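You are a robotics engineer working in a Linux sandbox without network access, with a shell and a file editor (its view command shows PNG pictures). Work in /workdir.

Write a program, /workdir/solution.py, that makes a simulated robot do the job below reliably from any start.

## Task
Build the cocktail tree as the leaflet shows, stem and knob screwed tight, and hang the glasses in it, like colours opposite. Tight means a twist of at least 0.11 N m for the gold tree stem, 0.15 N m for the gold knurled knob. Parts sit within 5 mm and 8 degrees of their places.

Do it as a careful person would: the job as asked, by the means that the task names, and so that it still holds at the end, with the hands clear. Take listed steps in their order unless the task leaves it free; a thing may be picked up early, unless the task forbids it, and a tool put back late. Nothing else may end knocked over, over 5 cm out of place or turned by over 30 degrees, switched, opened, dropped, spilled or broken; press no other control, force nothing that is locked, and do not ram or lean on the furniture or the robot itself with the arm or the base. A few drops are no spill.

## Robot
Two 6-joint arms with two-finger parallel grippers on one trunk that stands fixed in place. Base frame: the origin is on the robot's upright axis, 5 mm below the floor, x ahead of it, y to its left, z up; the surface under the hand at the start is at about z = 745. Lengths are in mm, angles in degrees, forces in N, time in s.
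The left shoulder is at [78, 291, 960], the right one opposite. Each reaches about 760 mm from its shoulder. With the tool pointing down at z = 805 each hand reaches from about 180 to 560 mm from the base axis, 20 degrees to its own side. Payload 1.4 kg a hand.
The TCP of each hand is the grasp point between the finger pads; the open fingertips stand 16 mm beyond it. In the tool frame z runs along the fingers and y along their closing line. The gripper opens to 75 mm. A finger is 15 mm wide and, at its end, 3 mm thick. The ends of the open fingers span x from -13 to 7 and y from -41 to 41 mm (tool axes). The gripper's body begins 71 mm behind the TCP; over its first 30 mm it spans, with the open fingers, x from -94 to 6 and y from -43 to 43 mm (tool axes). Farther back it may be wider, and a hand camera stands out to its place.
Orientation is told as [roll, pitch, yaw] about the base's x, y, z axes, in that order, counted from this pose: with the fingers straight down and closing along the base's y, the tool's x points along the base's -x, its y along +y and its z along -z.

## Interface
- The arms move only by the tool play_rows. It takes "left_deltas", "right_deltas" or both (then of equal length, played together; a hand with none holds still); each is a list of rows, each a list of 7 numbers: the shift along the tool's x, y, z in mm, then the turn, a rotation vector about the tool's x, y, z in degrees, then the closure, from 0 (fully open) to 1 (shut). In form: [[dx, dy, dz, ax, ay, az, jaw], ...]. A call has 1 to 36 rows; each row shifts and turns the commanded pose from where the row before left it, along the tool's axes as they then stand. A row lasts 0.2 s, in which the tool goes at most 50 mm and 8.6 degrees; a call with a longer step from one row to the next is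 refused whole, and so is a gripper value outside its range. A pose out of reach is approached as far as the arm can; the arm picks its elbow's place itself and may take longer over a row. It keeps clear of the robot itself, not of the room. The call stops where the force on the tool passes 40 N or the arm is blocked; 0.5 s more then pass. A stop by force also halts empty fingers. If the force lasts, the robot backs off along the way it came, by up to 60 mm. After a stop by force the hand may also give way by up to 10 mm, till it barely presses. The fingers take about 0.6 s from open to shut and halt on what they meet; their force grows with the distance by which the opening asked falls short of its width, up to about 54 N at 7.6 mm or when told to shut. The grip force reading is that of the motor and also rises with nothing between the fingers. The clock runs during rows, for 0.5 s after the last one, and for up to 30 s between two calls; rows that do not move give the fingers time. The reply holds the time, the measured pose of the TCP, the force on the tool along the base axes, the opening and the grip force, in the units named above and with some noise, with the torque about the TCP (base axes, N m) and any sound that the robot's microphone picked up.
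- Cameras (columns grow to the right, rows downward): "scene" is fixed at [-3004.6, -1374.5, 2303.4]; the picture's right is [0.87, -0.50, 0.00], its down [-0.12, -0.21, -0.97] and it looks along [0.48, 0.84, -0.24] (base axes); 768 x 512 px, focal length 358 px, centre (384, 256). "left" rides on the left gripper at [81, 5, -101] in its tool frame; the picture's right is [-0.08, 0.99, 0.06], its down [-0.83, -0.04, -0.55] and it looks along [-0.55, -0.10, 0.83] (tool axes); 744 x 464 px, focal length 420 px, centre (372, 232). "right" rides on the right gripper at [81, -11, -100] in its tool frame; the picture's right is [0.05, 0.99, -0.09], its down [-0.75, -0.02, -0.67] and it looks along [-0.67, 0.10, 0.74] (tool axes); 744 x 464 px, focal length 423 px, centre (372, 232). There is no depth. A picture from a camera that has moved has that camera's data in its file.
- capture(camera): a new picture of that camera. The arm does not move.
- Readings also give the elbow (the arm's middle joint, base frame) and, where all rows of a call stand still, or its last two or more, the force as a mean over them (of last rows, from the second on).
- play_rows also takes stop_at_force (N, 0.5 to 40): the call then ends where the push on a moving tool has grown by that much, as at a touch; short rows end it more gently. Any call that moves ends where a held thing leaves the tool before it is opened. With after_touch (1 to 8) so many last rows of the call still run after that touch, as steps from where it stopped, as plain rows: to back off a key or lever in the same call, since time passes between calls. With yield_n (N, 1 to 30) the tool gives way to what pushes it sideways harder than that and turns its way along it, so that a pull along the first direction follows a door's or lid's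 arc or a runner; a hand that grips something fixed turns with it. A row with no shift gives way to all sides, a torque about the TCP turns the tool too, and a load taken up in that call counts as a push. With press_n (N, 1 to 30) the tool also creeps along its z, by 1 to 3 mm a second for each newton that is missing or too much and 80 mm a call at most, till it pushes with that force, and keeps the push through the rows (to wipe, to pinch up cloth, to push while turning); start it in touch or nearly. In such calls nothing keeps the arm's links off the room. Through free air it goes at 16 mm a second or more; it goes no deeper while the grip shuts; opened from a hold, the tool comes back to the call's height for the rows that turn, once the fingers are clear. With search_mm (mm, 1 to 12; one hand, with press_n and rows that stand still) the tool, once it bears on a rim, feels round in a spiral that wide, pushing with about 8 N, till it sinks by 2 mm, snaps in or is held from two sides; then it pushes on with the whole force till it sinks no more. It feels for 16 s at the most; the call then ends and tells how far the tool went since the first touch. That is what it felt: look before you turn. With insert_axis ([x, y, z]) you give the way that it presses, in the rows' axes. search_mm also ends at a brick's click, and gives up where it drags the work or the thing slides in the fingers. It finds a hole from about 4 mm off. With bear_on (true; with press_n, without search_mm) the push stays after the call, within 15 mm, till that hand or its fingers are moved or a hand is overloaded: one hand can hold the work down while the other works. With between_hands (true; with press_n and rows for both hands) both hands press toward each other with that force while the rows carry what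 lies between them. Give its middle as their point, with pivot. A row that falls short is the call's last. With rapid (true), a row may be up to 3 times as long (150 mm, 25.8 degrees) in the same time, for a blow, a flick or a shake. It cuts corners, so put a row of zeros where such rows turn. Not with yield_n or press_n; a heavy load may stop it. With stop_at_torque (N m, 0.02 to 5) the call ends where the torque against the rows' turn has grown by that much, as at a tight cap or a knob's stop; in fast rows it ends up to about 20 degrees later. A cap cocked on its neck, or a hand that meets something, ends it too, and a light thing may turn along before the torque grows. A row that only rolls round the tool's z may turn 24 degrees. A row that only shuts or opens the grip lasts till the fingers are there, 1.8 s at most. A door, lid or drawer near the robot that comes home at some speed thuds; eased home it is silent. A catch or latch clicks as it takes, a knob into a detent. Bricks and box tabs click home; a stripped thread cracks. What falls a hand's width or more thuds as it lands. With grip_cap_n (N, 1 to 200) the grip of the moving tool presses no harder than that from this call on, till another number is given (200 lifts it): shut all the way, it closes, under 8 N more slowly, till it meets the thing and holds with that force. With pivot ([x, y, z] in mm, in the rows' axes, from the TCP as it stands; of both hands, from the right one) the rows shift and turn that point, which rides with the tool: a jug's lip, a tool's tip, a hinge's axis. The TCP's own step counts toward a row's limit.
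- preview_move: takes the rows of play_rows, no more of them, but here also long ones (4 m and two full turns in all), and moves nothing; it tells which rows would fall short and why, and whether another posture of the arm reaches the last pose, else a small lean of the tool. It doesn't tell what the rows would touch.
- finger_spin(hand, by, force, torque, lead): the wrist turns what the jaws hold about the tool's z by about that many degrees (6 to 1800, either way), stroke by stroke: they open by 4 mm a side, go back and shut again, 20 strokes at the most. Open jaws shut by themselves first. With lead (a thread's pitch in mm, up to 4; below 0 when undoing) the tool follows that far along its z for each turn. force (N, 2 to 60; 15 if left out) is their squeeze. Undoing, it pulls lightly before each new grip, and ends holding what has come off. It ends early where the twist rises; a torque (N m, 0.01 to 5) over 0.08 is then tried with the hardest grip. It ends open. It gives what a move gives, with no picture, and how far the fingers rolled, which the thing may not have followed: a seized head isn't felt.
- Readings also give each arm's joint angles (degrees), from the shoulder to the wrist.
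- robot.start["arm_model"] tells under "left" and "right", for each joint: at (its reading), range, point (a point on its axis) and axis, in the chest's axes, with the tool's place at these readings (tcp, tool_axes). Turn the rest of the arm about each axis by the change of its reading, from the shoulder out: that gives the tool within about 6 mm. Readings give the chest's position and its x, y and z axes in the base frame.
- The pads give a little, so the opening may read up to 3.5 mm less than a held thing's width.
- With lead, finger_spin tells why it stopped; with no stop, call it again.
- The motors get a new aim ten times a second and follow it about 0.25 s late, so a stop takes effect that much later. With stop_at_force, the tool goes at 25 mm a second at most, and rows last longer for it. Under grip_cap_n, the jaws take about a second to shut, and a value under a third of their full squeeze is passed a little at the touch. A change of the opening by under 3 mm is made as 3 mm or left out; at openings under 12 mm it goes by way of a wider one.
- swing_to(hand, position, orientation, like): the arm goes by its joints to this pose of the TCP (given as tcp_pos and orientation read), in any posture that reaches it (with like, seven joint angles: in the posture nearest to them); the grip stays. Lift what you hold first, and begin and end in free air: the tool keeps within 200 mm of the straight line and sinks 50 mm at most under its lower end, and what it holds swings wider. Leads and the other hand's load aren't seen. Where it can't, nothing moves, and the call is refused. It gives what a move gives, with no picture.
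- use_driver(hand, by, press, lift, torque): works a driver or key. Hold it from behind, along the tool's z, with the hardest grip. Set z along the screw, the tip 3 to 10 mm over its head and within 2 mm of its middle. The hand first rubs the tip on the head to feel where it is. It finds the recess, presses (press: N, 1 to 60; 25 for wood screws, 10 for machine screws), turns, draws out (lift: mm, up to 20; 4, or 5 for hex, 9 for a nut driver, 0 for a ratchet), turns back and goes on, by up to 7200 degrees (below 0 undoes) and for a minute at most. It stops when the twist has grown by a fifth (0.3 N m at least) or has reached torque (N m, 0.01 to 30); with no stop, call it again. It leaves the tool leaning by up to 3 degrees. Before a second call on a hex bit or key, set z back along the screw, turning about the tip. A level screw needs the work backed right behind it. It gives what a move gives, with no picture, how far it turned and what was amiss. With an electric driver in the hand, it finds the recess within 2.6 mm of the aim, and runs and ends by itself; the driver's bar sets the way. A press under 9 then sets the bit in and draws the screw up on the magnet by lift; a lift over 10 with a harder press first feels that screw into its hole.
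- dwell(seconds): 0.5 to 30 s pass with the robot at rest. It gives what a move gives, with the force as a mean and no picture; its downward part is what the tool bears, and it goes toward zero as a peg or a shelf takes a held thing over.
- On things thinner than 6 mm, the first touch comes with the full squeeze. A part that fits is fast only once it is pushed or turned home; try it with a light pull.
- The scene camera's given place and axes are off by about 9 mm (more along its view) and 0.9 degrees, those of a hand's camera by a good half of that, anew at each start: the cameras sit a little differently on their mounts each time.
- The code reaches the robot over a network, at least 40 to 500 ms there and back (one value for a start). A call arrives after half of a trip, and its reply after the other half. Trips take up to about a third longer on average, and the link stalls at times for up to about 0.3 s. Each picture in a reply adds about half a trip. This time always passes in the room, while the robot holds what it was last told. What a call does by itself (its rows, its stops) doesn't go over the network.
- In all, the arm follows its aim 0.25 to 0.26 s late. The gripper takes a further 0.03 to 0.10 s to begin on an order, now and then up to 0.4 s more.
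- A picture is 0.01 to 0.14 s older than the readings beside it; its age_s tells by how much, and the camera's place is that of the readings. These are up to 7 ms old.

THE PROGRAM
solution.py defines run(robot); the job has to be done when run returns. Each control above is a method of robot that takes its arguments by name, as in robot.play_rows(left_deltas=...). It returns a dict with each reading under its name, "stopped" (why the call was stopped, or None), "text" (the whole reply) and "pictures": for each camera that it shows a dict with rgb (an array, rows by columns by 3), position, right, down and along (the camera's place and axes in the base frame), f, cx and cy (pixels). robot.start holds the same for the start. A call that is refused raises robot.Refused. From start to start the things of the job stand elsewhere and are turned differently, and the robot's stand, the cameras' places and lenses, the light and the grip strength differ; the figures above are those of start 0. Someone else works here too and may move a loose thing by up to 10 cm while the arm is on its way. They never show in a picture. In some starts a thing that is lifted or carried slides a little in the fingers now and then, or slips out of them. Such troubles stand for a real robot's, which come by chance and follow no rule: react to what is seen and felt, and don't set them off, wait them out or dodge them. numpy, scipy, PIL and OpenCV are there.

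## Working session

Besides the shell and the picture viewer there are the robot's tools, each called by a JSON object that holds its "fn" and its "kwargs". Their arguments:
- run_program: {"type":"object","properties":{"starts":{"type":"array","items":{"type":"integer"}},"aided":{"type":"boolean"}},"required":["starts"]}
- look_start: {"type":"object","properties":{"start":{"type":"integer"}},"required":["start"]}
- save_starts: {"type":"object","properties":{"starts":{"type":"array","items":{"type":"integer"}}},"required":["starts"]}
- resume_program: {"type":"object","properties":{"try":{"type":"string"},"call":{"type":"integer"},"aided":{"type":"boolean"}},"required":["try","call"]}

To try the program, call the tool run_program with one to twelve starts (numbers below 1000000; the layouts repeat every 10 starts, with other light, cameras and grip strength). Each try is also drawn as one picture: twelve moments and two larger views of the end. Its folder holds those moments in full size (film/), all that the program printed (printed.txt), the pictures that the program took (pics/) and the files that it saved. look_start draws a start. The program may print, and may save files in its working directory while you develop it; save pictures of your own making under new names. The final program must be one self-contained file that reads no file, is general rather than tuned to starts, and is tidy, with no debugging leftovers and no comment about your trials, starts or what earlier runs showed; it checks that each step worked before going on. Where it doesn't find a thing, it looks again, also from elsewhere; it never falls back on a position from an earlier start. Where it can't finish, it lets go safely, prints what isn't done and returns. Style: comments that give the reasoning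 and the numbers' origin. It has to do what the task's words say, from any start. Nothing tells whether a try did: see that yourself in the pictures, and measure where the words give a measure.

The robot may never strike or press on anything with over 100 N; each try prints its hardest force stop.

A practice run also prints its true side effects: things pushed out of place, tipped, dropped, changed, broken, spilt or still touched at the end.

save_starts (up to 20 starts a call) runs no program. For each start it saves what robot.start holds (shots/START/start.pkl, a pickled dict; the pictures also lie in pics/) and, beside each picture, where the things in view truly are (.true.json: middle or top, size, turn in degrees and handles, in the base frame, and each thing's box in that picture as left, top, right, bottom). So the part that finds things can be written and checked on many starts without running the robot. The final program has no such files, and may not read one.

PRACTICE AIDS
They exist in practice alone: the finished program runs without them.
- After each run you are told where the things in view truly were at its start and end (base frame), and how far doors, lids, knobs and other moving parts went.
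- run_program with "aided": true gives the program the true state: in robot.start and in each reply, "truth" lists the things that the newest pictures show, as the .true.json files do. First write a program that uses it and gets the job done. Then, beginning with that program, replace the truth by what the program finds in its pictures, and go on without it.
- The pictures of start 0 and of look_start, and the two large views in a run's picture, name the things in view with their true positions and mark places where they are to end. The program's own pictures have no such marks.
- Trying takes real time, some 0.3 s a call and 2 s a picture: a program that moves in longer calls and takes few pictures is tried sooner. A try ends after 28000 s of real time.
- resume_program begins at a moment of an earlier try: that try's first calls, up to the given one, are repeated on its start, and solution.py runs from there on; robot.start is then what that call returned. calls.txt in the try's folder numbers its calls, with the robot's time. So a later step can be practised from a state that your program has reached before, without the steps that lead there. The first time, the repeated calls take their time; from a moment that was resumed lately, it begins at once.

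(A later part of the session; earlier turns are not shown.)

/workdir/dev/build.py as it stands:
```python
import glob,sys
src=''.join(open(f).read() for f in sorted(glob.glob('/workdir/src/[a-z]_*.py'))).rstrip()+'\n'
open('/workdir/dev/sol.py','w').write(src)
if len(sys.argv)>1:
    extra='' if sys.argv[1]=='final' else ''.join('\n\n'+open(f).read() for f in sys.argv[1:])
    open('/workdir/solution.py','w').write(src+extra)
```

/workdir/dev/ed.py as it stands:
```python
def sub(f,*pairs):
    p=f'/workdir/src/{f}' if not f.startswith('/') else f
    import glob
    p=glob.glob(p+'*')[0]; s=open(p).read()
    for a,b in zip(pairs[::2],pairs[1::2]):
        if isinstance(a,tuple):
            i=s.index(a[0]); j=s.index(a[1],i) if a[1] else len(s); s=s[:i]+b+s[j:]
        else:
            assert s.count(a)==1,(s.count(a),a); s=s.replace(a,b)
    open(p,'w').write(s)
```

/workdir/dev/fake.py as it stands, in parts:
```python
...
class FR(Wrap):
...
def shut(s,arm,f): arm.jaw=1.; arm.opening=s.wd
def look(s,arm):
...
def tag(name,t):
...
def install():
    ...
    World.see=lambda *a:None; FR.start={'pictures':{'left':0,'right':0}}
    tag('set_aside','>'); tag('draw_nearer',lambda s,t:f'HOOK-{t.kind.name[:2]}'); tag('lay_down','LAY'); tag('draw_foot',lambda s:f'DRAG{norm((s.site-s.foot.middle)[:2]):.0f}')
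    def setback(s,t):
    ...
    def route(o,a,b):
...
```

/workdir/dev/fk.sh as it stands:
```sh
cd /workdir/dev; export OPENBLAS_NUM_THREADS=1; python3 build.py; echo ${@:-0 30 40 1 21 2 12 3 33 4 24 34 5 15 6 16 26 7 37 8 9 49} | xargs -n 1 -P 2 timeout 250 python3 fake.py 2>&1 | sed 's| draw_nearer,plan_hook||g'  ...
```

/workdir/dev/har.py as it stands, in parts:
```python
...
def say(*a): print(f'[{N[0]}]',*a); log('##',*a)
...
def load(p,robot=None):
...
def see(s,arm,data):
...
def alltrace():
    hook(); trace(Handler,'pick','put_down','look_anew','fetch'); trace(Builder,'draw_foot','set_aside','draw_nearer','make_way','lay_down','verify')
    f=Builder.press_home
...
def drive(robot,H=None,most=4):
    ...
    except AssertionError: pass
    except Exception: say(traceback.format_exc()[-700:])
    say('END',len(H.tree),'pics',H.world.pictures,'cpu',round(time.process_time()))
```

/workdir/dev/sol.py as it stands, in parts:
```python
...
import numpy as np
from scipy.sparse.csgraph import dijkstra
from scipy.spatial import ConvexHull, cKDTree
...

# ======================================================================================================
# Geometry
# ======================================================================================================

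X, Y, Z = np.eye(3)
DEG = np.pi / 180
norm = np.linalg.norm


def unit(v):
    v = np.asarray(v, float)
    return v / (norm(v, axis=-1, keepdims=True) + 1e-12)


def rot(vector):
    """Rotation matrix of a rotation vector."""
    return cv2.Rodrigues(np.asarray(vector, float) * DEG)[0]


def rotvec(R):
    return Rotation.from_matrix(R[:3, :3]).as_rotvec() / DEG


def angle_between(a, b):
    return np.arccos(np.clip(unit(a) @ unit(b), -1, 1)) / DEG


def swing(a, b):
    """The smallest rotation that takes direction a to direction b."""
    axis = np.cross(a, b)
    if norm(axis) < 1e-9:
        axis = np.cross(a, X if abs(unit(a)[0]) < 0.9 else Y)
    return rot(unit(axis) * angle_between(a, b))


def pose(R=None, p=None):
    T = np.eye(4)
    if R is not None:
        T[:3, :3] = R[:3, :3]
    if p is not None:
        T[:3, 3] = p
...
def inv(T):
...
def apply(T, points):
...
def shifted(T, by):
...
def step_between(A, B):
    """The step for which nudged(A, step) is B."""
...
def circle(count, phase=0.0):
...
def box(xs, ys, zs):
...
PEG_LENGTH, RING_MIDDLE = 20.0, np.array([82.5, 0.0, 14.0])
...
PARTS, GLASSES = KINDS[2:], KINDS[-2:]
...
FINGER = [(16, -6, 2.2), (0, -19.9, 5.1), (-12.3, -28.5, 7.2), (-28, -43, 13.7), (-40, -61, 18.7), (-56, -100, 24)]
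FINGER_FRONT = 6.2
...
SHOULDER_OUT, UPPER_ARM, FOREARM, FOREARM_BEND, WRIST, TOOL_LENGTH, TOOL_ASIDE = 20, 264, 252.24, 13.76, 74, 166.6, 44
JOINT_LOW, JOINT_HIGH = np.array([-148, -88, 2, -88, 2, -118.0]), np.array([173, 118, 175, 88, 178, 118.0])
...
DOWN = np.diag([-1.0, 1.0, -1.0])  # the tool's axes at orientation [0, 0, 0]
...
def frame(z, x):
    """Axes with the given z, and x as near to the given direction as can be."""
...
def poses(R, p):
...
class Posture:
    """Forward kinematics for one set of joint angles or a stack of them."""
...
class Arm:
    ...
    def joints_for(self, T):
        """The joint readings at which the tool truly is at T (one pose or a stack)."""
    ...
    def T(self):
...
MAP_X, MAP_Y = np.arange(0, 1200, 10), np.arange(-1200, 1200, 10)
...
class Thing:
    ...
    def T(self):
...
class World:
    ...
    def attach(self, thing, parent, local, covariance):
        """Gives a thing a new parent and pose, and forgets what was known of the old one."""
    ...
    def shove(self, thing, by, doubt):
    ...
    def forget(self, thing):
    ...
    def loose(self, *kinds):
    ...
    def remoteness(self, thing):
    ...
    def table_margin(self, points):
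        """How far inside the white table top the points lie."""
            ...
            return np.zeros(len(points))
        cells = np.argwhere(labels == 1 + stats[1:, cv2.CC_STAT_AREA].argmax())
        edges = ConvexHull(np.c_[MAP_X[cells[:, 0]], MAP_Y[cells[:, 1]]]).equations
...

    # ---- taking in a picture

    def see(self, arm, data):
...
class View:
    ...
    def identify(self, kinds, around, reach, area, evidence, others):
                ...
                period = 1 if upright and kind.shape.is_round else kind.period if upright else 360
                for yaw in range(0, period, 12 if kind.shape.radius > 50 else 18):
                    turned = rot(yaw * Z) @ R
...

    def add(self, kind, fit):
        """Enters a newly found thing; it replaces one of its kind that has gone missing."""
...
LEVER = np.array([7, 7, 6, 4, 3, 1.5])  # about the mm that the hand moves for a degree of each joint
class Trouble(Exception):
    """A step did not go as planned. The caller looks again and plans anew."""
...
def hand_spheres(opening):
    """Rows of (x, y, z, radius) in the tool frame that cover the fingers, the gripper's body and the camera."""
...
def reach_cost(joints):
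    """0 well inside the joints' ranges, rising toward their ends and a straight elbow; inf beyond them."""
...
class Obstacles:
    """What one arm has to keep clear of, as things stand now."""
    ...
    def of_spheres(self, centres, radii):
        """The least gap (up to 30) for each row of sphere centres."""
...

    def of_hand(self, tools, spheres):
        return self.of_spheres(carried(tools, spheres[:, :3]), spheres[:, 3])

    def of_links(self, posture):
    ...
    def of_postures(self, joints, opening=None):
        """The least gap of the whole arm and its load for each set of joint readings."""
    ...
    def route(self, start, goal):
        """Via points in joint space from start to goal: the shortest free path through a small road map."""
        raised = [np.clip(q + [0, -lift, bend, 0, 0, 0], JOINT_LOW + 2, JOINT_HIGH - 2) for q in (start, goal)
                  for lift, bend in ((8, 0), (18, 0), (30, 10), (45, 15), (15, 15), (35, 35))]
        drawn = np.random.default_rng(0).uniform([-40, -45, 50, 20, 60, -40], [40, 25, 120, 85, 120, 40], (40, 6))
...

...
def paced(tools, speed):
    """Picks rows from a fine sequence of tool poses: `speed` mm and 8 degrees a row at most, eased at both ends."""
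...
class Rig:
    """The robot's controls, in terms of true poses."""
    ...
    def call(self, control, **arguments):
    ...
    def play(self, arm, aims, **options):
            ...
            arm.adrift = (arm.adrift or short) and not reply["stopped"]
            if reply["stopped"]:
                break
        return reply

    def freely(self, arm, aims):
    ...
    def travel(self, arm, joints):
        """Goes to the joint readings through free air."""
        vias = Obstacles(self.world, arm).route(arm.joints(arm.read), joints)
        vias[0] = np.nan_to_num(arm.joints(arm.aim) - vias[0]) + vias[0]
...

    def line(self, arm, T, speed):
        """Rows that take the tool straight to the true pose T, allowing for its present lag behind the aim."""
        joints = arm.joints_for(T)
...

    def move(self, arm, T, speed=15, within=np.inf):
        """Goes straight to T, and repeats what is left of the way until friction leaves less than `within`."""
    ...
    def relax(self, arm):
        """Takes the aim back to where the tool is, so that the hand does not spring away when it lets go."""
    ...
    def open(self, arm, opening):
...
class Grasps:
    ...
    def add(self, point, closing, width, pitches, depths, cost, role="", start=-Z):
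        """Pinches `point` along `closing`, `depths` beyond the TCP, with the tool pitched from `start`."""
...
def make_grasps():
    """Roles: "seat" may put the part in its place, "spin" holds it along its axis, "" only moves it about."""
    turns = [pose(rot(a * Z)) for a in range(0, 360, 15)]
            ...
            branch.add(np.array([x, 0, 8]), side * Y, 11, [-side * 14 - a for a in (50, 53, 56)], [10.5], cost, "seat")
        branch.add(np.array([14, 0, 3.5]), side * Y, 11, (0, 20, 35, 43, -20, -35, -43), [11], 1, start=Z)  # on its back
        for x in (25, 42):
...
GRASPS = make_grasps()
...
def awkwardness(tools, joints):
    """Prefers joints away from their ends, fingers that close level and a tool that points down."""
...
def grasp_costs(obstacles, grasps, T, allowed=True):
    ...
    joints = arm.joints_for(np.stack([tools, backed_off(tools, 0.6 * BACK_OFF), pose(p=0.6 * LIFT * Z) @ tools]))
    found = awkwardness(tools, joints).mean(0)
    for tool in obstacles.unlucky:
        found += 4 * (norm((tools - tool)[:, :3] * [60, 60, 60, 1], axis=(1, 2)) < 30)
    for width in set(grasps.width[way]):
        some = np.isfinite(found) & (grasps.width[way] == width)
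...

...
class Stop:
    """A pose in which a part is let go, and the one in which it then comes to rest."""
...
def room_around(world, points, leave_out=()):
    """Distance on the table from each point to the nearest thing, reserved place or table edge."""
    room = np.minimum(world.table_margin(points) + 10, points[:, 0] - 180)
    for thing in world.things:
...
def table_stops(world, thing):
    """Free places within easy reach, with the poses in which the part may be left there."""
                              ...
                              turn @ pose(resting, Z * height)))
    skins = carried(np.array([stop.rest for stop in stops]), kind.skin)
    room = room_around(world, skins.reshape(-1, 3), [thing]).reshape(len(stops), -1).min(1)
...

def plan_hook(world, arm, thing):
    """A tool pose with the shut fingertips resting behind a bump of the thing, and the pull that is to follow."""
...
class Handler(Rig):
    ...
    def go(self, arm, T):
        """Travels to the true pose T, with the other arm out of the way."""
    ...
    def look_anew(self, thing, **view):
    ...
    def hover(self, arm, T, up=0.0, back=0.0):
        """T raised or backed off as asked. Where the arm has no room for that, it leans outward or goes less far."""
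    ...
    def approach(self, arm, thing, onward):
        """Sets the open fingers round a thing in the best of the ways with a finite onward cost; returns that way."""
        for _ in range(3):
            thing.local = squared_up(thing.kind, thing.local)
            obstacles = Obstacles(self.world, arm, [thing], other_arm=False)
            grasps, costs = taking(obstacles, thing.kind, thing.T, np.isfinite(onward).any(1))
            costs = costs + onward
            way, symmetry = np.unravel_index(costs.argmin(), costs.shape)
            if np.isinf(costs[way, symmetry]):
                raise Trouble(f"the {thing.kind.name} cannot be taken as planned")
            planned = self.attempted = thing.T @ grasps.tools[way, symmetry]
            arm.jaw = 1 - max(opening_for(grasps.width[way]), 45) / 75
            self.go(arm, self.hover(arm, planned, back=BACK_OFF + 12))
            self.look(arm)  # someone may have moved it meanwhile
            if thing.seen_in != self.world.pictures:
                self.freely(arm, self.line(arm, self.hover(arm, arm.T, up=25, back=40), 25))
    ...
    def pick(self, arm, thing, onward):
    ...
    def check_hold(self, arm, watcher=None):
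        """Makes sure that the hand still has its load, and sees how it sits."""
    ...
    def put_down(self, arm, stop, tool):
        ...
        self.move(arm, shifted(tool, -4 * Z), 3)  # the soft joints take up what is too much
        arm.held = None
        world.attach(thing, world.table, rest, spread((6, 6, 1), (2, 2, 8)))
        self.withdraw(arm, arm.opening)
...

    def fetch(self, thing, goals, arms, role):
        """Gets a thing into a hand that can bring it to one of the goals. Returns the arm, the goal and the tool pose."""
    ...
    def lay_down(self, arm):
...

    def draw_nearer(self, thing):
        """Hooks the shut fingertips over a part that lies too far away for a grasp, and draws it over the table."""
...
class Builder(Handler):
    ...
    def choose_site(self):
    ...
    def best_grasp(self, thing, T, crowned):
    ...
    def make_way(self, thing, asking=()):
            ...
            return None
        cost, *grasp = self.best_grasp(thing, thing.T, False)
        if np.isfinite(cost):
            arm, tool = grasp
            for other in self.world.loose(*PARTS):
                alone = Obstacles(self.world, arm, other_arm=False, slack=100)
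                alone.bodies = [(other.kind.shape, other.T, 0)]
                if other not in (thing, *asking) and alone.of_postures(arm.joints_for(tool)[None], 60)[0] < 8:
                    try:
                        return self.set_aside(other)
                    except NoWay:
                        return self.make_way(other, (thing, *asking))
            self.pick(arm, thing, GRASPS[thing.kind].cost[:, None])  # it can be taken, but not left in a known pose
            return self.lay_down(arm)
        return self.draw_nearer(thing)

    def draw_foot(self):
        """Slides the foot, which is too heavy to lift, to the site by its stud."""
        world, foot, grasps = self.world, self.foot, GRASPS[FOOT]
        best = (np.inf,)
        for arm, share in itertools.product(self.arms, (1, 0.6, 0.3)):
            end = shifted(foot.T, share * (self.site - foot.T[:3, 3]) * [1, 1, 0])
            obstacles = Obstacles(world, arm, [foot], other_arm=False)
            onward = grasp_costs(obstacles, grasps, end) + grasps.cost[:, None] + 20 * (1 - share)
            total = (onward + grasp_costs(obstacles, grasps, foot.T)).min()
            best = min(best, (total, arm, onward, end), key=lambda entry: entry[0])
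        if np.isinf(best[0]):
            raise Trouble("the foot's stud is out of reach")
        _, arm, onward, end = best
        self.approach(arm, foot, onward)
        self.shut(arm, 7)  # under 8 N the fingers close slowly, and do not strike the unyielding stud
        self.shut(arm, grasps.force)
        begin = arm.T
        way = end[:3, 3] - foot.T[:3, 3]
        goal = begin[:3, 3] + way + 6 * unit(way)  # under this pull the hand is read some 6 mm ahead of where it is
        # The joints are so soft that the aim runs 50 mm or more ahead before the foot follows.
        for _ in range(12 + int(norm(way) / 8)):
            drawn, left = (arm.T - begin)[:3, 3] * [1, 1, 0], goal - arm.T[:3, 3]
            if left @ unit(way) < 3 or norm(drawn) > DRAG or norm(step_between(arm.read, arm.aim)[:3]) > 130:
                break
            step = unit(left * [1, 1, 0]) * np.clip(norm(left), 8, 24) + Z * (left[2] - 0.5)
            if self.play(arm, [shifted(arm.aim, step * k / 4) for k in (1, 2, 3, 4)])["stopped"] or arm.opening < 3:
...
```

```bash
cd /workdir/dev; cp -r ../src /workdir/dev/src_025; cat > e1.py <<'EOF'
from ed import sub
sub('a_','from scipy.sparse','from scipy import ndimage\nfrom scipy.sparse')
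sub('f_',('        cells = np.argwhere(labels == 1','\n    # ---- taking in'),'''        cells = cv2.findNonZero((labels == 1 + stats[1:, cv2.CC_STAT_AREA].argmax()).astype(np.uint8))
        hull = cv2.fillConvexPoly(np.zeros_like(top), cv2.convexHull(cells), 1)
        # Within the hull unseen cells count as table, and so do dark ones unless they are joined to the floor.
        top = ndimage.binary_fill_holes(hull & (self.white >= self.not_white))
        margin = 10 * (ndimage.distance_transform_edt(top) - ndimage.distance_transform_edt(~top)) - 5
        return ndimage.map_coordinates(margin, (points[:, :2] - [MAP_X[0], MAP_Y[0]]).T / 10, order=1, mode="nearest")
''')
sub('g_','''            if reply["stopped"]:
                break
        return reply
''','''            if reply["stopped"] or short:
                break
        return reply
''',('        vias = Obstacles(self.world, arm).route','\n    def line'),'''        for _ in range(3):
            vias = Obstacles(self.world, arm).route(arm.joints(arm.read), joints)
            vias[0] = np.nan_to_num(arm.joints(arm.aim) - vias[0]) + vias[0]
            fine = [np.linspace(a, b, 2 + int(norm((b - a) * LEVER) * 2)) for a, b in zip(vias, vias[1:])]
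            self.freely(arm, paced(Posture(arm, np.vstack(fine)).tool, 32 if arm.held else 45))
            if not arm.adrift:
                break
            # A swing to the present pose makes the commanded pose known again.
            turn = Rotation.from_matrix(arm.read[:3, :3] @ DOWN).as_euler("xyz", degrees=True)
            arm.aim, arm.adrift = arm.read, False
            self.call("swing_to", hand=arm.name, position=arm.read[:3, 3].tolist(), orientation=turn.tolist(),
                      like=np.insert(arm.joints(arm.read), 2, 0).tolist())
''','''        raised = [np.clip(q + [0, -lift, bend, 0, 0, 0], JOINT_LOW + 2, JOINT_HIGH - 2) for q in (start, goal)
''','''        raised = [q + [0, -min(lift, q[1] + 55), bend, 0, 0, 0] for q in (start, goal)
''','''    def of_hand(self, tools, spheres):''','''    def stigma(self, tools):
        """A cost for tool poses near those that have failed before, so that something else is tried."""
        return sum(4 * (norm((tools - tool)[:, :3] * [60, 60, 60, 1], axis=(1, 2)) < 30) for tool in self.unlucky)

    def of_hand(self, tools, spheres):''')
sub('h_',('    found = awkwardness(tools, joints).mean(0)','    for width in set('),'''    found = awkwardness(tools, joints).mean(0) + obstacles.stigma(tools)
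''','world.table_margin(points) + 10','world.table_margin(points) - 15',
('        for yaw in range(0, period,','    skins = carried'),'''        lowest = kind.shape.points[(kind.shape.points @ released[2]).argmin()]  # it tips over this point
        release = pose(released, resting @ lowest * [1, 1, 0] - released @ lowest)
        for yaw in range(0, period, 15 if kind is HUB else 30):
            turn = pose(rot(yaw * Z), spot) @ pose(p=-(resting @ kind.shape.middle) * [1, 1, 0])
            stops.append(Stop(turn @ release, turn @ pose(resting, Z * height)))
''','''"spin" holds it along its axis, "" only moves it about."""''','''"spin" holds it along its axis, "rake" lengthens the hand."""''',
'''        branch.add(np.array([14, 0, 3.5])''','''        branch.add(np.array([1, 0, 8]), side * Y, 11, (-55, -58, -61), [8], 2, "rake")
        branch.add(np.array([14, 0, 3.5])''',
('def plan_hook',None),'''# ======================================================================================================
# Pushing a part that lies too far away for a grasp
# ======================================================================================================

Push = collections.namedtuple("Push", "cost arm tool way")
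PUSH_LENGTHS = np.arange(0, 81, 10)
RAKE = inv(GRASPS[BRANCH].tools[GRASPS[BRANCH].role == "rake"][-2, 0])  # a branch held by its peg end
SHUT_FINGERS = np.array([(x, side * (1 + thick), z) for a, b in zip(FINGER, FINGER[1:]) for side in (-1, 1)
                         for z, back, thick in np.linspace(a, b, 7) for x in np.arange(FINGER_FRONT, back, -4)])


def plan_push(world, arm, thing, rake=None, leave_out=()):
    """The best way to set the shut fingertips, or a rake's ring, behind some bump of a thing and to push it through
    its middle, toward this arm or sideways toward the other. None if there is none."""
    points, tip, spheres = SHUT_FINGERS, 16 * Z, hand_spheres(2)
    if rake is not None:
        points, tip = apply(rake, BRANCH.bulk[::3]), apply(rake, RING_MIDDLE - 4 * Z)
        spheres = np.vstack([hand_spheres(11), np.pad(apply(rake, BRANCH.skin), ((0, 0), (0, 1)))])
    obstacles, body = Obstacles(world, arm, [thing, *leave_out], other_arm=False), apply(thing.T, thing.kind.bulk)
    middle = np.array([*body[:, :2].mean(0), world.height])
    top = np.full((200, 200), 3.0)  # heights, in cells of 2 mm round the thing's middle

    def cells(offsets):
        return tuple(np.moveaxis(np.clip(offsets[..., :2] / 2 + 100.5, 0, 199).astype(int), -1, 0))

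    np.maximum.at(top, cells(body - middle), body[:, 2] - world.height + 1)
    top = ndimage.grey_closing(top, 3)
    ways = circle(36)
    shifts = ways[:, None] * PUSH_LENGTHS[:, None]
    gains = np.min([norm(middle + shifts - a.base, axis=-1) for a in world.arms], axis=0)
    gains = gains[:, :1] - gains
    ways, shifts, gains = (array[gains[:, -1] > 8] for array in (ways, shifts, gains))
    skins = apply(thing.T, thing.kind.skin) + 4 * Z + shifts.reshape(-1, 1, 3)
    free = (obstacles.of_spheres(skins, 0) > 2).reshape(gains.shape) | (PUSH_LENGTHS == 0)
    # Either side of each line runs another one, since the hold has to bear an aim that is a little off.
    lines = (frame(Z, ways) @ box(range(-110, 60, 2), (0, -4, 4), [0]).T).transpose(0, 2, 1)
    lines = lines.reshape(len(ways), -1, 3, 3)
    best, inward = None, frame(Z, arm.base - middle)
    # Rolled by a quarter turn the camera is beside the hand, so that it can lie flat and reach far.
    for lean, roll in itertools.product((30, 40, 48, *range(54, 79, 3)), (-90, 0, 90)):
        R = inward @ rot(lean * Y) @ DOWN @ rot(roll * Z) @ swing(tip + [TOOL_ASIDE, 0, TOOL_LENGTH], Z)
        offsets = (points - tip) @ R.T
        rests = (top[cells(lines[..., None, :] + offsets)] - offsets[:, 2]).max(-1)
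        climbs = (ndimage.maximum_filter1d(rests, 9, axis=1, origin=-4) - rests).min(-1)
        holds = np.minimum(ndimage.minimum_filter1d(climbs, 3, axis=1), 7)
        if rake is None:  # on a flat top the fingertips hold by friction
            holds[(rests.min(-1) > 12) & (ndimage.morphological_gradient(rests, (1, 9, 5))[..., 0] < 1.5)] = 2.6
        j, i = np.nonzero((holds > 2.5) & (rests[..., 0] < 65))  # not on a glass's rim
        tools = poses(R, middle + lines[j, i, 0] + rests[j, i, :1] * Z - R @ tip)
        course = poses(np.eye(3), shifts[j]) @ tools[:, None]
        joints = arm.joints_for(course)
        fine = np.cumprod(np.isfinite(reach_cost(joints)) & free[j], axis=1) > 0
        if fine[:, 3].any():
            fine[fine] = np.minimum(obstacles.of_hand(course[fine], spheres),
                                    obstacles.of_links(Posture(arm, joints[fine]))) > 1
            end = np.cumprod(fine, axis=1).sum(1) - 1
            costs = reach_cost(joints[:, 0]) + obstacles.stigma(tools) - holds[j, i] - gains[j, end] / 8
            costs[(end < 3) | (gains[j, end] < 8)] = np.inf
            k = costs.argmin()
            if costs[k] < (best.cost if best else np.inf):
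                best = Push(costs[k], arm, tools[k], shifts[j[k], end[k]])
    return best


''')
sub('i_','''        arm.held = None
        world.attach(thing, world.table, rest,''','''        if norm(step_between(release, rest)[3:]) > 45:
            self.ease_over(arm, step_between(release, rest)[3:])
        arm.held = None
        world.attach(thing, world.table, rest,''','''    def fetch(self''','''    def ease_over(self, arm, turn):
        """Follows a load that stands on end as it tips by `turn`. Held lightly, it swivels between the pads."""
        points = apply(arm.held.T, arm.held.kind.shape.points)
        edge, pads = points[points[:, 2].argmin()], arm.T @ pose(p=11 * Z)
        upright = rotvec(swing(pads[:3, 2], -Z))  # the hand rises as its fingertips sink
        self.shut(arm, 8)
        for share in np.linspace(0, 1, 6)[1:]:
            at = edge + rot(share * turn) @ (pads[:3, 3] - edge) - 3 * Z
            self.move(arm, pose(rot(0.7 * share * upright) @ pads[:3, :3], at) @ pose(p=-11 * Z), 6)

    def fetch(self''',
('    def draw_nearer',None),'''    def push(self, arm, thing):
        """Pushes a thing nearer with the fingertips or the branch that they hold. Tells whether that could be tried."""
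        for above in (45, 22):
            if arm.held:
                self.check_hold(arm)
            elif above < 45:
                self.look(arm)
            push = plan_push(self.world, arm, thing, arm.held.local if arm.held else None)
            if thing.misses or not push:
                return False
            arm.jaw, self.attempted = 1.0 if arm.held else 0.98 if above < 45 else 0.4, push.tool
            self.go(arm, self.hover(arm, push.tool, up=above))
        self.move(arm, shifted(push.tool, 14 * Z), 8, within=2)
        self.move(arm, shifted(push.tool, -Z * (2 if arm.held else 4)), 4)  # 1 or 2 N
        self.freely(arm, [shifted(arm.aim, push.way * (k + 1) / 20) for k in range(20)])
        self.relax(arm)
        before = self.world.remoteness(thing)
        self.world.shove(thing, (arm.T[:3, 3] - push.tool[:3, 3]) * [0.8, 0.8, 0], 15)
        self.move(arm, shifted(arm.T, 3 * Z - 14 * unit(push.way)), 5)  # out from under a glass's bowl
        self.move(arm, self.hover(arm, arm.T, up=70), 10)
        self.look(arm)
        if thing.misses:
            self.look_anew(thing)
        if self.world.remoteness(thing) > before - 4:
            self.world.unlucky.append(push.tool)
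        return True

    def rake_in(self, arm, thing):
        """Takes a branch by its peg end, and pushes with its ring until the fingertips would do for the thing."""
        rake = min((t for t in self.world.loose(BRANCH) if t is not thing), key=self.world.remoteness)
        ahead = pose(BRANCH.rests[0][0], arm.base + [480, 0, -50])
        self.fetch(rake, lambda: [Stop(ahead)], [arm], "rake")
        for _ in range(5):
            if not self.push(arm, thing) or self.world.remoteness(thing) < 740:
                break

''')
sub('j_',('        cost, *grasp = self.best_grasp(thing, thing.T, False)','    def draw_foot'),'''        cost, *grasp = self.best_grasp(thing, thing.T, False)
        if np.isinf(cost):
            return self.draw_nearer(thing, asking)
        arm, tool = grasp
        if not self.unblock(thing, arm, tool, np.zeros(3), asking):
            self.pick(arm, thing, GRASPS[thing.kind].cost[:, None])  # it can be taken, but not left in a known pose
            self.lay_down(arm)
        return None

    def unblock(self, thing, arm, tool, way, asking):
        """Moves a part that is in the way of the hand or the thing as both go along `way`. Tells whether one was."""
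        shifts = np.linspace(0, way, 4)
        joints = arm.joints_for(poses(np.eye(3), shifts) @ tool)
        skins = apply(thing.T, thing.kind.skin) + shifts[:, None]
        for other in self.world.loose(*PARTS):
            alone = Obstacles(self.world, arm, other_arm=False, slack=100)
            alone.bodies = [(other.kind.shape, other.T, 0)]
            if other not in (thing, *asking) and min(*alone.of_postures(joints, 60), *alone.of_spheres(skins, 0)) < 8:
                try:
                    self.set_aside(other)
                except NoWay:
                    self.make_way(other, (thing, *asking))
                return True
        return False

    def draw_nearer(self, thing, asking):
        """Pushes a part toward the robot: with the fingertips if they reach it, else with a branch."""
        world = self.world
        nearer = [t for t in world.loose(*PARTS) if world.remoteness(t) < world.remoteness(thing)]
        rakes = [None] + [RAKE] * any(t.kind is BRANCH for t in nearer)
        for rake, leave_out in itertools.product(rakes, ([], nearer)):
            pushes = [plan_push(world, arm, thing, rake, leave_out) for arm in self.arms]
            push = min(filter(None, pushes), key=lambda push: push.cost, default=None)
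            if push and not leave_out:
                return self.push(push.arm, thing) if rake is None else self.rake_in(push.arm, thing)
            if push and self.unblock(thing, push.arm, push.tool, push.way, asking):
                return None
        raise Trouble(f"the {thing.kind.name} is out of reach")

''')
sub('/workdir/dev/fake.py',"tag('draw_nearer',lambda s,t:f'HOOK-{t.kind.name[:2]}')","tag('push',lambda s,a,t:f'{a.name[0]}{\"RAKE\" if a.held else \"PUSH\"}-{t.kind.name[:2]}{s.world.remoteness(t):.0f}')")
sub('/workdir/dev/har.py',"'draw_nearer',","'push','rake_in','ease_over',")
EOF
python3 e1.py; sed -i 's/cut -c1-270/cut -c1-${C:-270}/; s/timeout 250/timeout 500/' fk.sh; C=420 bash fk.sh 5 7 33 21 18 12
```

```text
7 11 23s [445.3 238.7] >Lbr >Lhu DRAG314 Lfo DRAG195 Lfo DRAG75 Lfo >Lbr >lPUSH-br817 >Lbr~ Rst Rst Lst+ Lhu+ Rkn Rkn Lkn+ Lbr Lbr+ Lbr+ Lbr+ Lbr Lbr+ Lpu+ Rpi+ Rpi+ Rpu+
33 11 24s [445.4 223.9] >Lbr >Lbr >Lst DRAG295 Lfo DRAG190 Lfo DRAG89 Lfo >Lbr >lPUSH-kn716 >Lkn Lst+ Rhu+ Lkn Lkn+ Lbr+ Lbr+ Lbr Lbr+ Lbr+ Lpu+ Rpi+ Rpi+ Rpu (blind)+
5 11 56s [440.3 174.6] DRAG130 Lfo >Lbr >>Rpi >Rhu~ >lPUSH-br752 >Lbr~ >lPUSH-kn768 >rPUSH-kn734 Rst Rst Lst+ Rhu+ >Rpu Rkn Rkn Lkn+ Lbr+ Lbr+ Lbr+ Lbr Lbr+ Lpi+ Lpu+ Rpu (blind)+ Rpi (blind)+
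21 11 16s [ 453.6 -188. ] >Rpi >Rst DRAG309 Rfo DRAG190 Rfo DRAG72 Rfo >Rkn >Rpu >Lbr~ LAY Rst+ Rhu+ Rkn Rkn Rkn+ Lbr Lbr Rbr Rbr+ Lbr Rbr Rbr+ Rbr+ Lbr Rbr+ Rpu+ Rpi+ Rpi+ Rpu+
12 11 46s [ 384.  -499.8] >Rst >Rkn DRAG200 Rfo DRAG80 Rfo >Rpu >Rbr~ >rPUSH-br822 >Rbr rRAKE-br793 rRAKE-br747 >>>Rbr >Rbr~ LAY Rst Rst Rst+ Rhu (blind)+ Rkn Rkn Rkn (blind)+ Rbr Rbr (blind)+ Rbr Rbr (blind)+ Rbr Rbr (blind)+ Rbr Rbr+ Rpi (blind)+ Rpu (blind)+ Rpu+ Rpi+
18 11 155s [470.1 220.4] >Lbr >Lkn DRAG266 Lfo DRAG145 Lfo >Lbr >lPUSH-br742 >lPUSH-br706 >Lbr~ >Lbr Rbr rRAKE-hu845 rRAKE-hu785 >>rPUSH-hu737 >Rbr Lbr lRAKE-pu848 lRAKE-pu786 >Lbr Rbr Rbr rRAKE-st866 rRAKE-st846 rRAKE-st801 rRAKE-st767 rRAKE-st757 >>Rpi >Rpu rPUSH-st757 >Rpu >>Rpi >>Rpu >Rhu Rst~ LAY Rst Lst Lst+ Lhu+ Lkn Lkn+ Rbr Lbr Lbr+ Lbr+ Lbr+ Lbr+ Lpi+ Rpu+ Rpu+ Rpi+
```

```bash
cd /workdir/dev; cat >> har.py <<'EOF'
def startno(): return int(os.getcwd().split('start')[-1])
def until_stem():
    def f(*a): raise AssertionError
    Builder.insert=f
def tumble(robot,kinds):
    """lets parts go in odd poses just above the table, then has them set right again"""
    rng=np.random.default_rng(startno()); todo=list(kinds); state=[0]
    def step(s,free):
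        w=s.world; held=next((a.held for a in s.arms if a.held),None)
        assert todo
        kind=todo[0]; s.find([kind],held)
        if s.site is None: s.choose_site(); w.reserved=[]
        if state[0]==0:
            t=held or min(w.loose(kind),key=w.remoteness)
            def stops():
                o=[]
                for st in table_stops(w,t)[::3]:
                    R=rot(rng.uniform(0,360)*Z)@(rot(104*Y) if kind is BRANCH else rot(rng.uniform(50,70)*Y))
                    o.append(Stop(pose(R,[*st.rest[:2,3],w.height-(kind.shape.points@R[2]).min()])))
                return [x for x in o if w.table_margin(x.rest[None,:3,3])[0]>130]
            arm,st,tool=s.fetch(t,stops,s.arms,''); lk=Rig.look; Rig.look=lambda r,a:lk(r,a) if a.held else None
            try: s.put_down(arm,st,tool)
            finally: Rig.look=lk
            s.lost_at=t.middle; w.forget(t); s.move(arm,s.hover(arm,arm.T,up=60),10); state[0]=1; s.old=list(w.things); say('tumbled',kind.name)
        else:
            t=held or min([t for t in w.loose(kind)],key=lambda t:t.T[2,2]+2*(t in s.old)); say('found',kind.name,t.T[2,:3].round(2))
            if state[0]<5 and t.T[2,2]<.9:
                state[0]+=1
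                s.put_down(*s.fetch(t,lambda:[x for x in table_stops(w,t) if x.release[2,2]>.9],s.arms,'seat'))
            say('set right',t.T[2,:3].round(2),t.misses); todo.pop(0); state[0]=0
    Builder.next_step=step; S.PATIENCE=60; drive(robot,most=8)
EOF
cat > ../solution.py <<'EOF'
import sys; sys.path.insert(0,'/workdir/dev')
from har import *
alltrace()
def run(robot):
    if startno()%10==6: return tumble(robot,[BRANCH,PINK_GLASS,BRANCH,HUB,PURPLE_GLASS])
    until_stem(); drive(robot,most=5)
EOF
python3 build.py
```

```text
(no output)
```

{"fn": "run_program", "kwargs": {"starts": [5,7,18,28,6,16], "aided": true}}

```text
start 5: the program ran to its end; ended at 0 s after 0 calls; force stops 0; side effects: none; picture: runs/026_start5/film.png
truly, at the start (base frame, mm): marble tree foot middle [560.0, 167.0, 760.0], turned 57.0 degrees; gold tree branch middle [436.0, 346.0, 744.0], turned -79.0 degrees; purple cordial glass middle [474.0, -169.0, 776.0], turned 148.0 degrees; gold tree branch middle [577.0, 593.0, 744.0], turned -2.0 degrees; gold tree branch middle [733.0, 369.0, 744.0], turned 22.0 degrees; purple cordial glass middle [519.0, -43.0, 776.0], turned -118.0 degrees; pink cordial glass middle [739.0, -332.0, 776.0], turned 149.0 degrees; gold tree stem middle [450.0, -300.0, 758.0], turned 144.0 degrees; gold knurled knob middle [744.0, 22.0, 751.0], turned -180.0 degrees; wooden muddler middle [511.0, -695.0, 802.0], turned -75.0 degrees; beech branch rest middle [573.0, 416.0, 751.0], turned -103.0 degrees
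truly, at the end (base frame, mm): marble tree foot middle [560.0, 167.0, 760.0], turned 57.0 degrees; gold tree branch middle [436.0, 346.0, 744.0], turned -79.0 degrees; purple cordial glass middle [474.0, -169.0, 776.0], turned 148.0 degrees; gold tree branch middle [577.0, 593.0, 744.0], turned -2.0 degrees; gold tree branch middle [733.0, 369.0, 744.0], turned 22.0 degrees; purple cordial glass middle [519.0, -43.0, 776.0], turned -118.0 degrees; pink cordial glass middle [739.0, -332.0, 776.0], turned 149.0 degrees; gold tree stem middle [450.0, -300.0, 758.0], turned 144.0 degrees; gold knurled knob middle [744.0, 22.0, 751.0], turned -180.0 degrees; wooden muddler middle [511.0, -695.0, 802.0], turned -75.0 degrees; beech branch rest middle [573.0, 416.0, 751.0], turned -103.0 degrees
[0] ld.see(arm, self.robot.start["pictures"][arm.name])
    ~~~~~~~~~~~~~~^^^^^^^^^^^^^^^^^^^^^^^^^^^^^^^^^^^^^^^^^^^^^
  File "/workdir/dev/har.py", line 46, in see
    v=_see(s,arm,data)
  File "/workdir/dev/sol.py", line 838, in see
    view.discover()
    ~~~~~~~~~~~~~^^
  File "/workdir/dev/sol.py", line 1029, in discover
    and self.world.table_margin([at])[0] > 0:
        ~~~~~~~~~~~~~~~~~~~~~~~^^^^^^
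  File "/workdir/dev/sol.py", line 813, in table_margin
    return ndimage.map_coordinates(margin, (points[:, :2] - [MAP_X[0], MAP_Y[0]]).T / 10, order=1, mode="nearest")
                                            ~~~~~~^^^^^^^
TypeError: list indices must be integers or slices, not tuple

[0] END 0 pics 1 cpu 1

start 7: the program ran to its end; ended at 0 s after 0 calls; force stops 0; side effects: none; picture: runs/026_start7/film.png
truly, at the start (base frame, mm): marble tree foot middle [698.0, 43.0, 765.0], turned -92.0 degrees; walnut hub middle [515.0, 59.0, 757.0], turned 5.0 degrees; gold tree branch middle [820.0, 482.0, 749.0], turned -1.0 degrees; purple cordial glass middle [620.0, -117.0, 781.0], turned 98.0 degrees; gold tree branch middle [491.0, 224.0, 749.0], turned -117.0 degrees; pink cordial glass middle [766.0, -139.0, 781.0], turned -82.0 degrees; gold tree branch middle [759.0, 250.0, 749.0], turned 9.0 degrees; purple cordial glass middle [506.0, -136.0, 781.0], turned -48.0 degrees; gold tree branch middle [543.0, 409.0, 749.0], turned 126.0 degrees; pink cordial glass middle [566.0, -349.0, 781.0], turned -43.0 degrees; gold tree stem middle [647.0, -208.0, 763.0], turned 55.0 degrees; gold knurled knob middle [505.0, -42.0, 756.0], turned -158.0 degrees
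truly, at the end (base frame, mm): marble tree foot middle [698.0, 43.0, 765.0], turned -92.0 degrees; walnut hub middle [515.0, 59.0, 757.0], turned 5.0 degrees; gold tree branch middle [820.0, 482.0, 749.0], turned -1.0 degrees; purple cordial glass middle [620.0, -117.0, 781.0], turned 98.0 degrees; gold tree branch middle [491.0, 224.0, 749.0], turned -117.0 degrees; pink cordial glass middle [766.0, -139.0, 781.0], turned -82.0 degrees; gold tree branch middle [759.0, 250.0, 749.0], turned 9.0 degrees; purple cordial glass middle [506.0, -136.0, 781.0], turned -48.0 degrees; gold tree branch middle [543.0, 409.0, 749.0], turned 126.0 degrees; pink cordial glass middle [566.0, -349.0, 781.0], turned -43.0 degrees; gold tree stem middle [647.0, -208.0, 763.0], turned 55.0 degrees; gold knurled knob middle [505.0, -42.0, 756.0], turned -158.0 degrees
[0] ld.see(arm, self.robot.start["pictures"][arm.name])
    ~~~~~~~~~~~~~~^^^^^^^^^^^^^^^^^^^^^^^^^^^^^^^^^^^^^^^^^^^^^
  File "/workdir/dev/har.py", line 46, in see
    v=_see(s,arm,data)
  File "/workdir/dev/sol.py", line 838, in see
    view.discover()
    ~~~~~~~~~~~~~^^
  File "/workdir/dev/sol.py", line 1029, in discover
    and self.world.table_margin([at])[0] > 0:
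        ~~~~~~~~~~~~~~~~~~~~~~~^^^^^^
  File "/workdir/dev/sol.py", line 813, in table_margin
    return ndimage.map_coordinates(margin, (points[:, :2] - [MAP_X[0], MAP_Y[0]]).T / 10, order=1, mode="nearest")
                                            ~~~~~~^^^^^^^
TypeError: list indices must be integers or slices, not tuple

[0] END 0 pics 1 cpu 1

start 18: the program ran to its end; ended at 0 s after 0 calls; force stops 0; side effects: none; picture: runs/026_start18/film.png
truly, at the start (base frame, mm): marble tree foot middle [664.0, 77.0, 768.0], turned -79.0 degrees; walnut hub middle [857.0, -115.0, 761.0], turned 60.0 degrees; gold tree branch middle [619.0, 423.0, 769.0], turned -150.0 degrees; purple cordial glass middle [693.0, -125.0, 785.0], turned -10.0 degrees; gold tree branch middle [766.0, 276.0, 753.0], turned 100.0 degrees; pink cordial glass middle [507.0, -111.0, 785.0], turned 68.0 degrees; gold tree branch middle [486.0, 217.0, 753.0], turned -88.0 degrees; purple cordial glass middle [834.0, -11.0, 785.0], turned 65.0 degrees; gold tree branch middle [659.0, 272.0, 769.0], turned 162.0 degrees; pink cordial glass middle [678.0, -272.0, 785.0], turned 55.0 degrees; gold tree stem middle [901.0, -302.0, 767.0], turned 142.0 degrees; gold knurled knob middle [488.0, 90.0, 759.0], turned -97.0 degrees; beech branch rest middle [624.0, 393.0, 760.0], turned -67.0 degrees
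truly, at the end (base frame, mm): marble tree foot middle [664.0, 77.0, 768.0], turned -79.0 degrees; walnut hub middle [857.0, -115.0, 761.0], turned 60.0 degrees; gold tree branch middle [619.0, 423.0, 769.0], turned -150.0 degrees; purple cordial glass middle [693.0, -125.0, 785.0], turned -10.0 degrees; gold tree branch middle [766.0, 276.0, 753.0], turned 100.0 degrees; pink cordial glass middle [507.0, -111.0, 785.0], turned 68.0 degrees; gold tree branch middle [486.0, 217.0, 753.0], turned -88.0 degrees; purple cordial glass middle [834.0, -11.0, 785.0], turned 65.0 degrees; gold tree branch middle [659.0, 272.0, 769.0], turned 162.0 degrees; pink cordial glass middle [678.0, -272.0, 785.0], turned 55.0 degrees; gold tree stem middle [901.0, -302.0, 767.0], turned 142.0 degrees; gold knurled knob middle [488.0, 90.0, 759.0], turned -97.0 degrees; beech branch rest middle [624.0, 393.0, 760.0], turned -67.0 degrees
[0] ld.see(arm, self.robot.start["pictures"][arm.name])
    ~~~~~~~~~~~~~~^^^^^^^^^^^^^^^^^^^^^^^^^^^^^^^^^^^^^^^^^^^^^
  File "/workdir/dev/har.py", line 46, in see
    v=_see(s,arm,data)
  File "/workdir/dev/sol.py", line 838, in see
    view.discover()
    ~~~~~~~~~~~~~^^
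  File "/workdir/dev/sol.py", line 1029, in discover
    and self.world.table_margin([at])[0] > 0:
        ~~~~~~~~~~~~~~~~~~~~~~~^^^^^^
  File "/workdir/dev/sol.py", line 813, in table_margin
    return ndimage.map_coordinates(margin, (points[:, :2] - [MAP_X[0], MAP_Y[0]]).T / 10, order=1, mode="nearest")
                                            ~~~~~~^^^^^^^
TypeError: list indices must be integers or slices, not tuple

[0] END 0 pics 1 cpu 1

start 28: the program ran to its end; ended at 0 s after 0 calls; force stops 0; side effects: none; picture: runs/026_start28/film.png
truly, at the start (base frame, mm): marble tree foot middle [664.0, 77.0, 765.0], turned -79.0 degrees; walnut hub middle [857.0, -114.0, 757.0], turned 60.0 degrees; gold tree branch middle [618.0, 423.0, 765.0], turned -150.0 degrees; purple cordial glass middle [693.0, -124.0, 781.0], turned -10.0 degrees; gold tree branch middle [766.0, 276.0, 749.0], turned 100.0 degrees; pink cordial glass middle [507.0, -111.0, 781.0], turned 68.0 degrees; gold tree branch middle [486.0, 217.0, 749.0], turned -88.0 degrees; purple cordial glass middle [834.0, -11.0, 781.0], turned 65.0 degrees; gold tree branch middle [659.0, 272.0, 765.0], turned 162.0 degrees; pink cordial glass middle [678.0, -272.0, 781.0], turned 55.0 degrees; gold tree stem middle [901.0, -301.0, 763.0], turned 142.0 degrees; gold knurled knob middle [488.0, 91.0, 756.0], turned -97.0 degrees
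truly, at the end (base frame, mm): marble tree foot middle [664.0, 77.0, 765.0], turned -79.0 degrees; walnut hub middle [857.0, -114.0, 757.0], turned 60.0 degrees; gold tree branch middle [618.0, 423.0, 765.0], turned -150.0 degrees; purple cordial glass middle [693.0, -124.0, 781.0], turned -10.0 degrees; gold tree branch middle [766.0, 276.0, 749.0], turned 100.0 degrees; pink cordial glass middle [507.0, -111.0, 781.0], turned 68.0 degrees; gold tree branch middle [486.0, 217.0, 749.0], turned -88.0 degrees; purple cordial glass middle [834.0, -11.0, 781.0], turned 65.0 degrees; gold tree branch middle [659.0, 272.0, 765.0], turned 162.0 degrees; pink cordial glass middle [678.0, -272.0, 781.0], turned 55.0 degrees; gold tree stem middle [901.0, -301.0, 763.0], turned 142.0 degrees; gold knurled knob middle [488.0, 91.0, 756.0], turned -97.0 degrees
[0] ld.see(arm, self.robot.start["pictures"][arm.name])
    ~~~~~~~~~~~~~~^^^^^^^^^^^^^^^^^^^^^^^^^^^^^^^^^^^^^^^^^^^^^
  File "/workdir/dev/har.py", line 46, in see
    v=_see(s,arm,data)
  File "/workdir/dev/sol.py", line 838, in see
    view.discover()
    ~~~~~~~~~~~~~^^
  File "/workdir/dev/sol.py", line 1029, in discover
    and self.world.table_margin([at])[0] > 0:
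        ~~~~~~~~~~~~~~~~~~~~~~~^^^^^^
  File "/workdir/dev/sol.py", line 813, in table_margin
    return ndimage.map_coordinates(margin, (points[:, :2] - [MAP_X[0], MAP_Y[0]]).T / 10, order=1, mode="nearest")
                                            ~~~~~~^^^^^^^
TypeError: list indices must be integers or slices, not tuple

[0] END 0 pics 1 cpu 1

start 6: the program ran to its end; ended at 0 s after 0 calls; force stops 0; side effects: none; picture: runs/026_start6/film.png
truly, at the start (base frame, mm): marble tree foot middle [462.0, 269.0, 767.0], turned -70.0 degrees; walnut hub middle [290.0, 52.0, 760.0], turned -5.0 degrees; gold tree branch middle [334.0, 588.0, 766.0], turned -81.0 degrees; purple cordial glass middle [374.0, -109.0, 784.0], turned -23.0 degrees; gold tree branch middle [463.0, 723.0, 752.0], turned -135.0 degrees; pink cordial glass middle [584.0, 53.0, 784.0], turned -58.0 degrees; gold tree branch middle [536.0, 475.0, 752.0], turned 129.0 degrees; purple cordial glass middle [480.0, 65.0, 784.0], turned 163.0 degrees; gold tree branch middle [220.0, 491.0, 752.0], turned 180.0 degrees; pink cordial glass middle [466.0, -121.0, 784.0], turned -35.0 degrees; gold tree stem middle [270.0, 278.0, 765.0], turned 118.0 degrees; gold knurled knob middle [265.0, 147.0, 758.0], turned -67.0 degrees; beech branch rest middle [380.0, 531.0, 759.0], turned -105.0 degrees
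truly, at the end (base frame, mm): marble tree foot middle [462.0, 269.0, 767.0], turned -70.0 degrees; walnut hub middle [290.0, 52.0, 760.0], turned -5.0 degrees; gold tree branch middle [334.0, 588.0, 766.0], turned -81.0 degrees; purple cordial glass middle [374.0, -109.0, 784.0], turned -23.0 degrees; gold tree branch middle [463.0, 723.0, 752.0], turned -135.0 degrees; pink cordial glass middle [584.0, 53.0, 784.0], turned -58.0 degrees; gold tree branch middle [536.0, 475.0, 752.0], turned 129.0 degrees; purple cordial glass middle [480.0, 65.0, 784.0], turned 163.0 degrees; gold tree branch middle [220.0, 491.0, 752.0], turned 180.0 degrees; pink cordial glass middle [466.0, -121.0, 784.0], turned -35.0 degrees; gold tree stem middle [270.0, 278.0, 765.0], turned 118.0 degrees; gold knurled knob middle [265.0, 147.0, 758.0], turned -67.0 degrees; beech branch rest middle [380.0, 531.0, 759.0], turned -105.0 degrees
[0] ld.see(arm, self.robot.start["pictures"][arm.name])
    ~~~~~~~~~~~~~~^^^^^^^^^^^^^^^^^^^^^^^^^^^^^^^^^^^^^^^^^^^^^
  File "/workdir/dev/har.py", line 46, in see
    v=_see(s,arm,data)
  File "/workdir/dev/sol.py", line 838, in see
    view.discover()
    ~~~~~~~~~~~~~^^
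  File "/workdir/dev/sol.py", line 1029, in discover
    and self.world.table_margin([at])[0] > 0:
        ~~~~~~~~~~~~~~~~~~~~~~~^^^^^^
  File "/workdir/dev/sol.py", line 813, in table_margin
    return ndimage.map_coordinates(margin, (points[:, :2] - [MAP_X[0], MAP_Y[0]]).T / 10, order=1, mode="nearest")
                                            ~~~~~~^^^^^^^
TypeError: list indices must be integers or slices, not tuple

[0] END 0 pics 1 cpu 1

start 16: the program ran to its end; ended at 0 s after 0 calls; force stops 0; side effects: none; picture: runs/026_start16/film.png
truly, at the start (base frame, mm): marble tree foot middle [522.0, 175.0, 752.0], turned -70.0 degrees; walnut hub middle [350.0, -42.0, 745.0], turned -5.0 degrees; gold tree branch middle [394.0, 494.0, 751.0], turned -81.0 degrees; purple cordial glass middle [434.0, -203.0, 769.0], turned -23.0 degrees; gold tree branch middle [524.0, 629.0, 737.0], turned -135.0 degrees; pink cordial glass middle [644.0, -41.0, 769.0], turned -58.0 degrees; gold tree branch middle [596.0, 381.0, 737.0], turned 129.0 degrees; purple cordial glass middle [540.0, -29.0, 769.0], turned 163.0 degrees; gold tree branch middle [281.0, 397.0, 737.0], turned 180.0 degrees; pink cordial glass middle [526.0, -215.0, 769.0], turned -35.0 degrees; gold tree stem middle [330.0, 184.0, 751.0], turned 118.0 degrees; gold knurled knob middle [326.0, 53.0, 743.0], turned -67.0 degrees; beech branch rest middle [440.0, 437.0, 744.0], turned -105.0 degrees
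truly, at the end (base frame, mm): marble tree foot middle [522.0, 175.0, 752.0], turned -70.0 degrees; walnut hub middle [350.0, -42.0, 745.0], turned -5.0 degrees; gold tree branch middle [394.0, 494.0, 751.0], turned -81.0 degrees; purple cordial glass middle [434.0, -203.0, 769.0], turned -23.0 degrees; gold tree branch middle [524.0, 629.0, 737.0], turned -135.0 degrees; pink cordial glass middle [644.0, -41.0, 769.0], turned -58.0 degrees; gold tree branch middle [596.0, 381.0, 737.0], turned 129.0 degrees; purple cordial glass middle [540.0, -29.0, 769.0], turned 163.0 degrees; gold tree branch middle [281.0, 397.0, 737.0], turned 180.0 degrees; pink cordial glass middle [526.0, -215.0, 769.0], turned -35.0 degrees; gold tree stem middle [330.0, 184.0, 751.0], turned 118.0 degrees; gold knurled knob middle [326.0, 53.0, 743.0], turned -67.0 degrees; beech branch rest middle [440.0, 437.0, 744.0], turned -105.0 degrees
[0] ld.see(arm, self.robot.start["pictures"][arm.name])
    ~~~~~~~~~~~~~~^^^^^^^^^^^^^^^^^^^^^^^^^^^^^^^^^^^^^^^^^^^^^
  File "/workdir/dev/har.py", line 46, in see
    v=_see(s,arm,data)
  File "/workdir/dev/sol.py", line 838, in see
    view.discover()
    ~~~~~~~~~~~~~^^
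  File "/workdir/dev/sol.py", line 1029, in discover
    and self.world.table_margin([at])[0] > 0:
        ~~~~~~~~~~~~~~~~~~~~~~~^^^^^^
  File "/workdir/dev/sol.py", line 813, in table_margin
    return ndimage.map_coordinates(margin, (points[:, :2] - [MAP_X[0], MAP_Y[0]]).T / 10, order=1, mode="nearest")
                                            ~~~~~~^^^^^^^
TypeError: list indices must be integers or slices, not tuple

[0] END 0 pics 1 cpu 1
```

```bash
cd /workdir/dev; grep -n "table_margin" ../src/*.py | cut -c1-150; cat > e1.py <<'EOF'
from ed import sub
sub('f_',('    def table_margin(self, points):','        top = cv2.morph'),'''    def table_margin(self, points, wary=True):
        """How far inside the white table top the points lie. A white patch beside the table may stretch its hull
        out over the floor, so a wary answer leaves out all dark cells that are joined to the outside."""
''',('        hull = cv2.fillConvexPoly','        margin = 10'),'''        top = cv2.fillConvexPoly(np.zeros_like(top), cv2.convexHull(cells), 1) > 0
        if wary:
            top = ndimage.binary_fill_holes(top & (self.white >= self.not_white))
''','table_margin([at])[0]','table_margin(at[None], wary=False)[0]')
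EOF
python3 e1.py; cat > smoke.py <<'EOF'
from har import *
class R: start=pickle.load(open('/workdir/shots/5/start.pkl','rb')); Refused=KeyError
H=Builder(R)
for a in H.arms: H.world.see(a,R.start['pictures'][a.name])
print('smoke',len(H.world.things))
EOF
python3 build.py; python3 smoke.py; sed -i 's/format_exc()\[-700:\]/format_exc()[-300:]/' har.py
```

```text
../src/f_world.py:171:    def table_margin(self, points):
../src/f_world.py:398:                            and self.world.table_margin([at])[0] > 0:
../src/h_plan.py:169:    room = np.minimum(world.table_margin(points) - 15, points[:, 0] - 180)
../src/j_build.py:44:        cost += np.clip(100 - world.table_margin(grid), 0, None) / 10
../src/j_build.py:45:        cost[world.table_margin(grid) < 55] = np.inf
smoke 3
```

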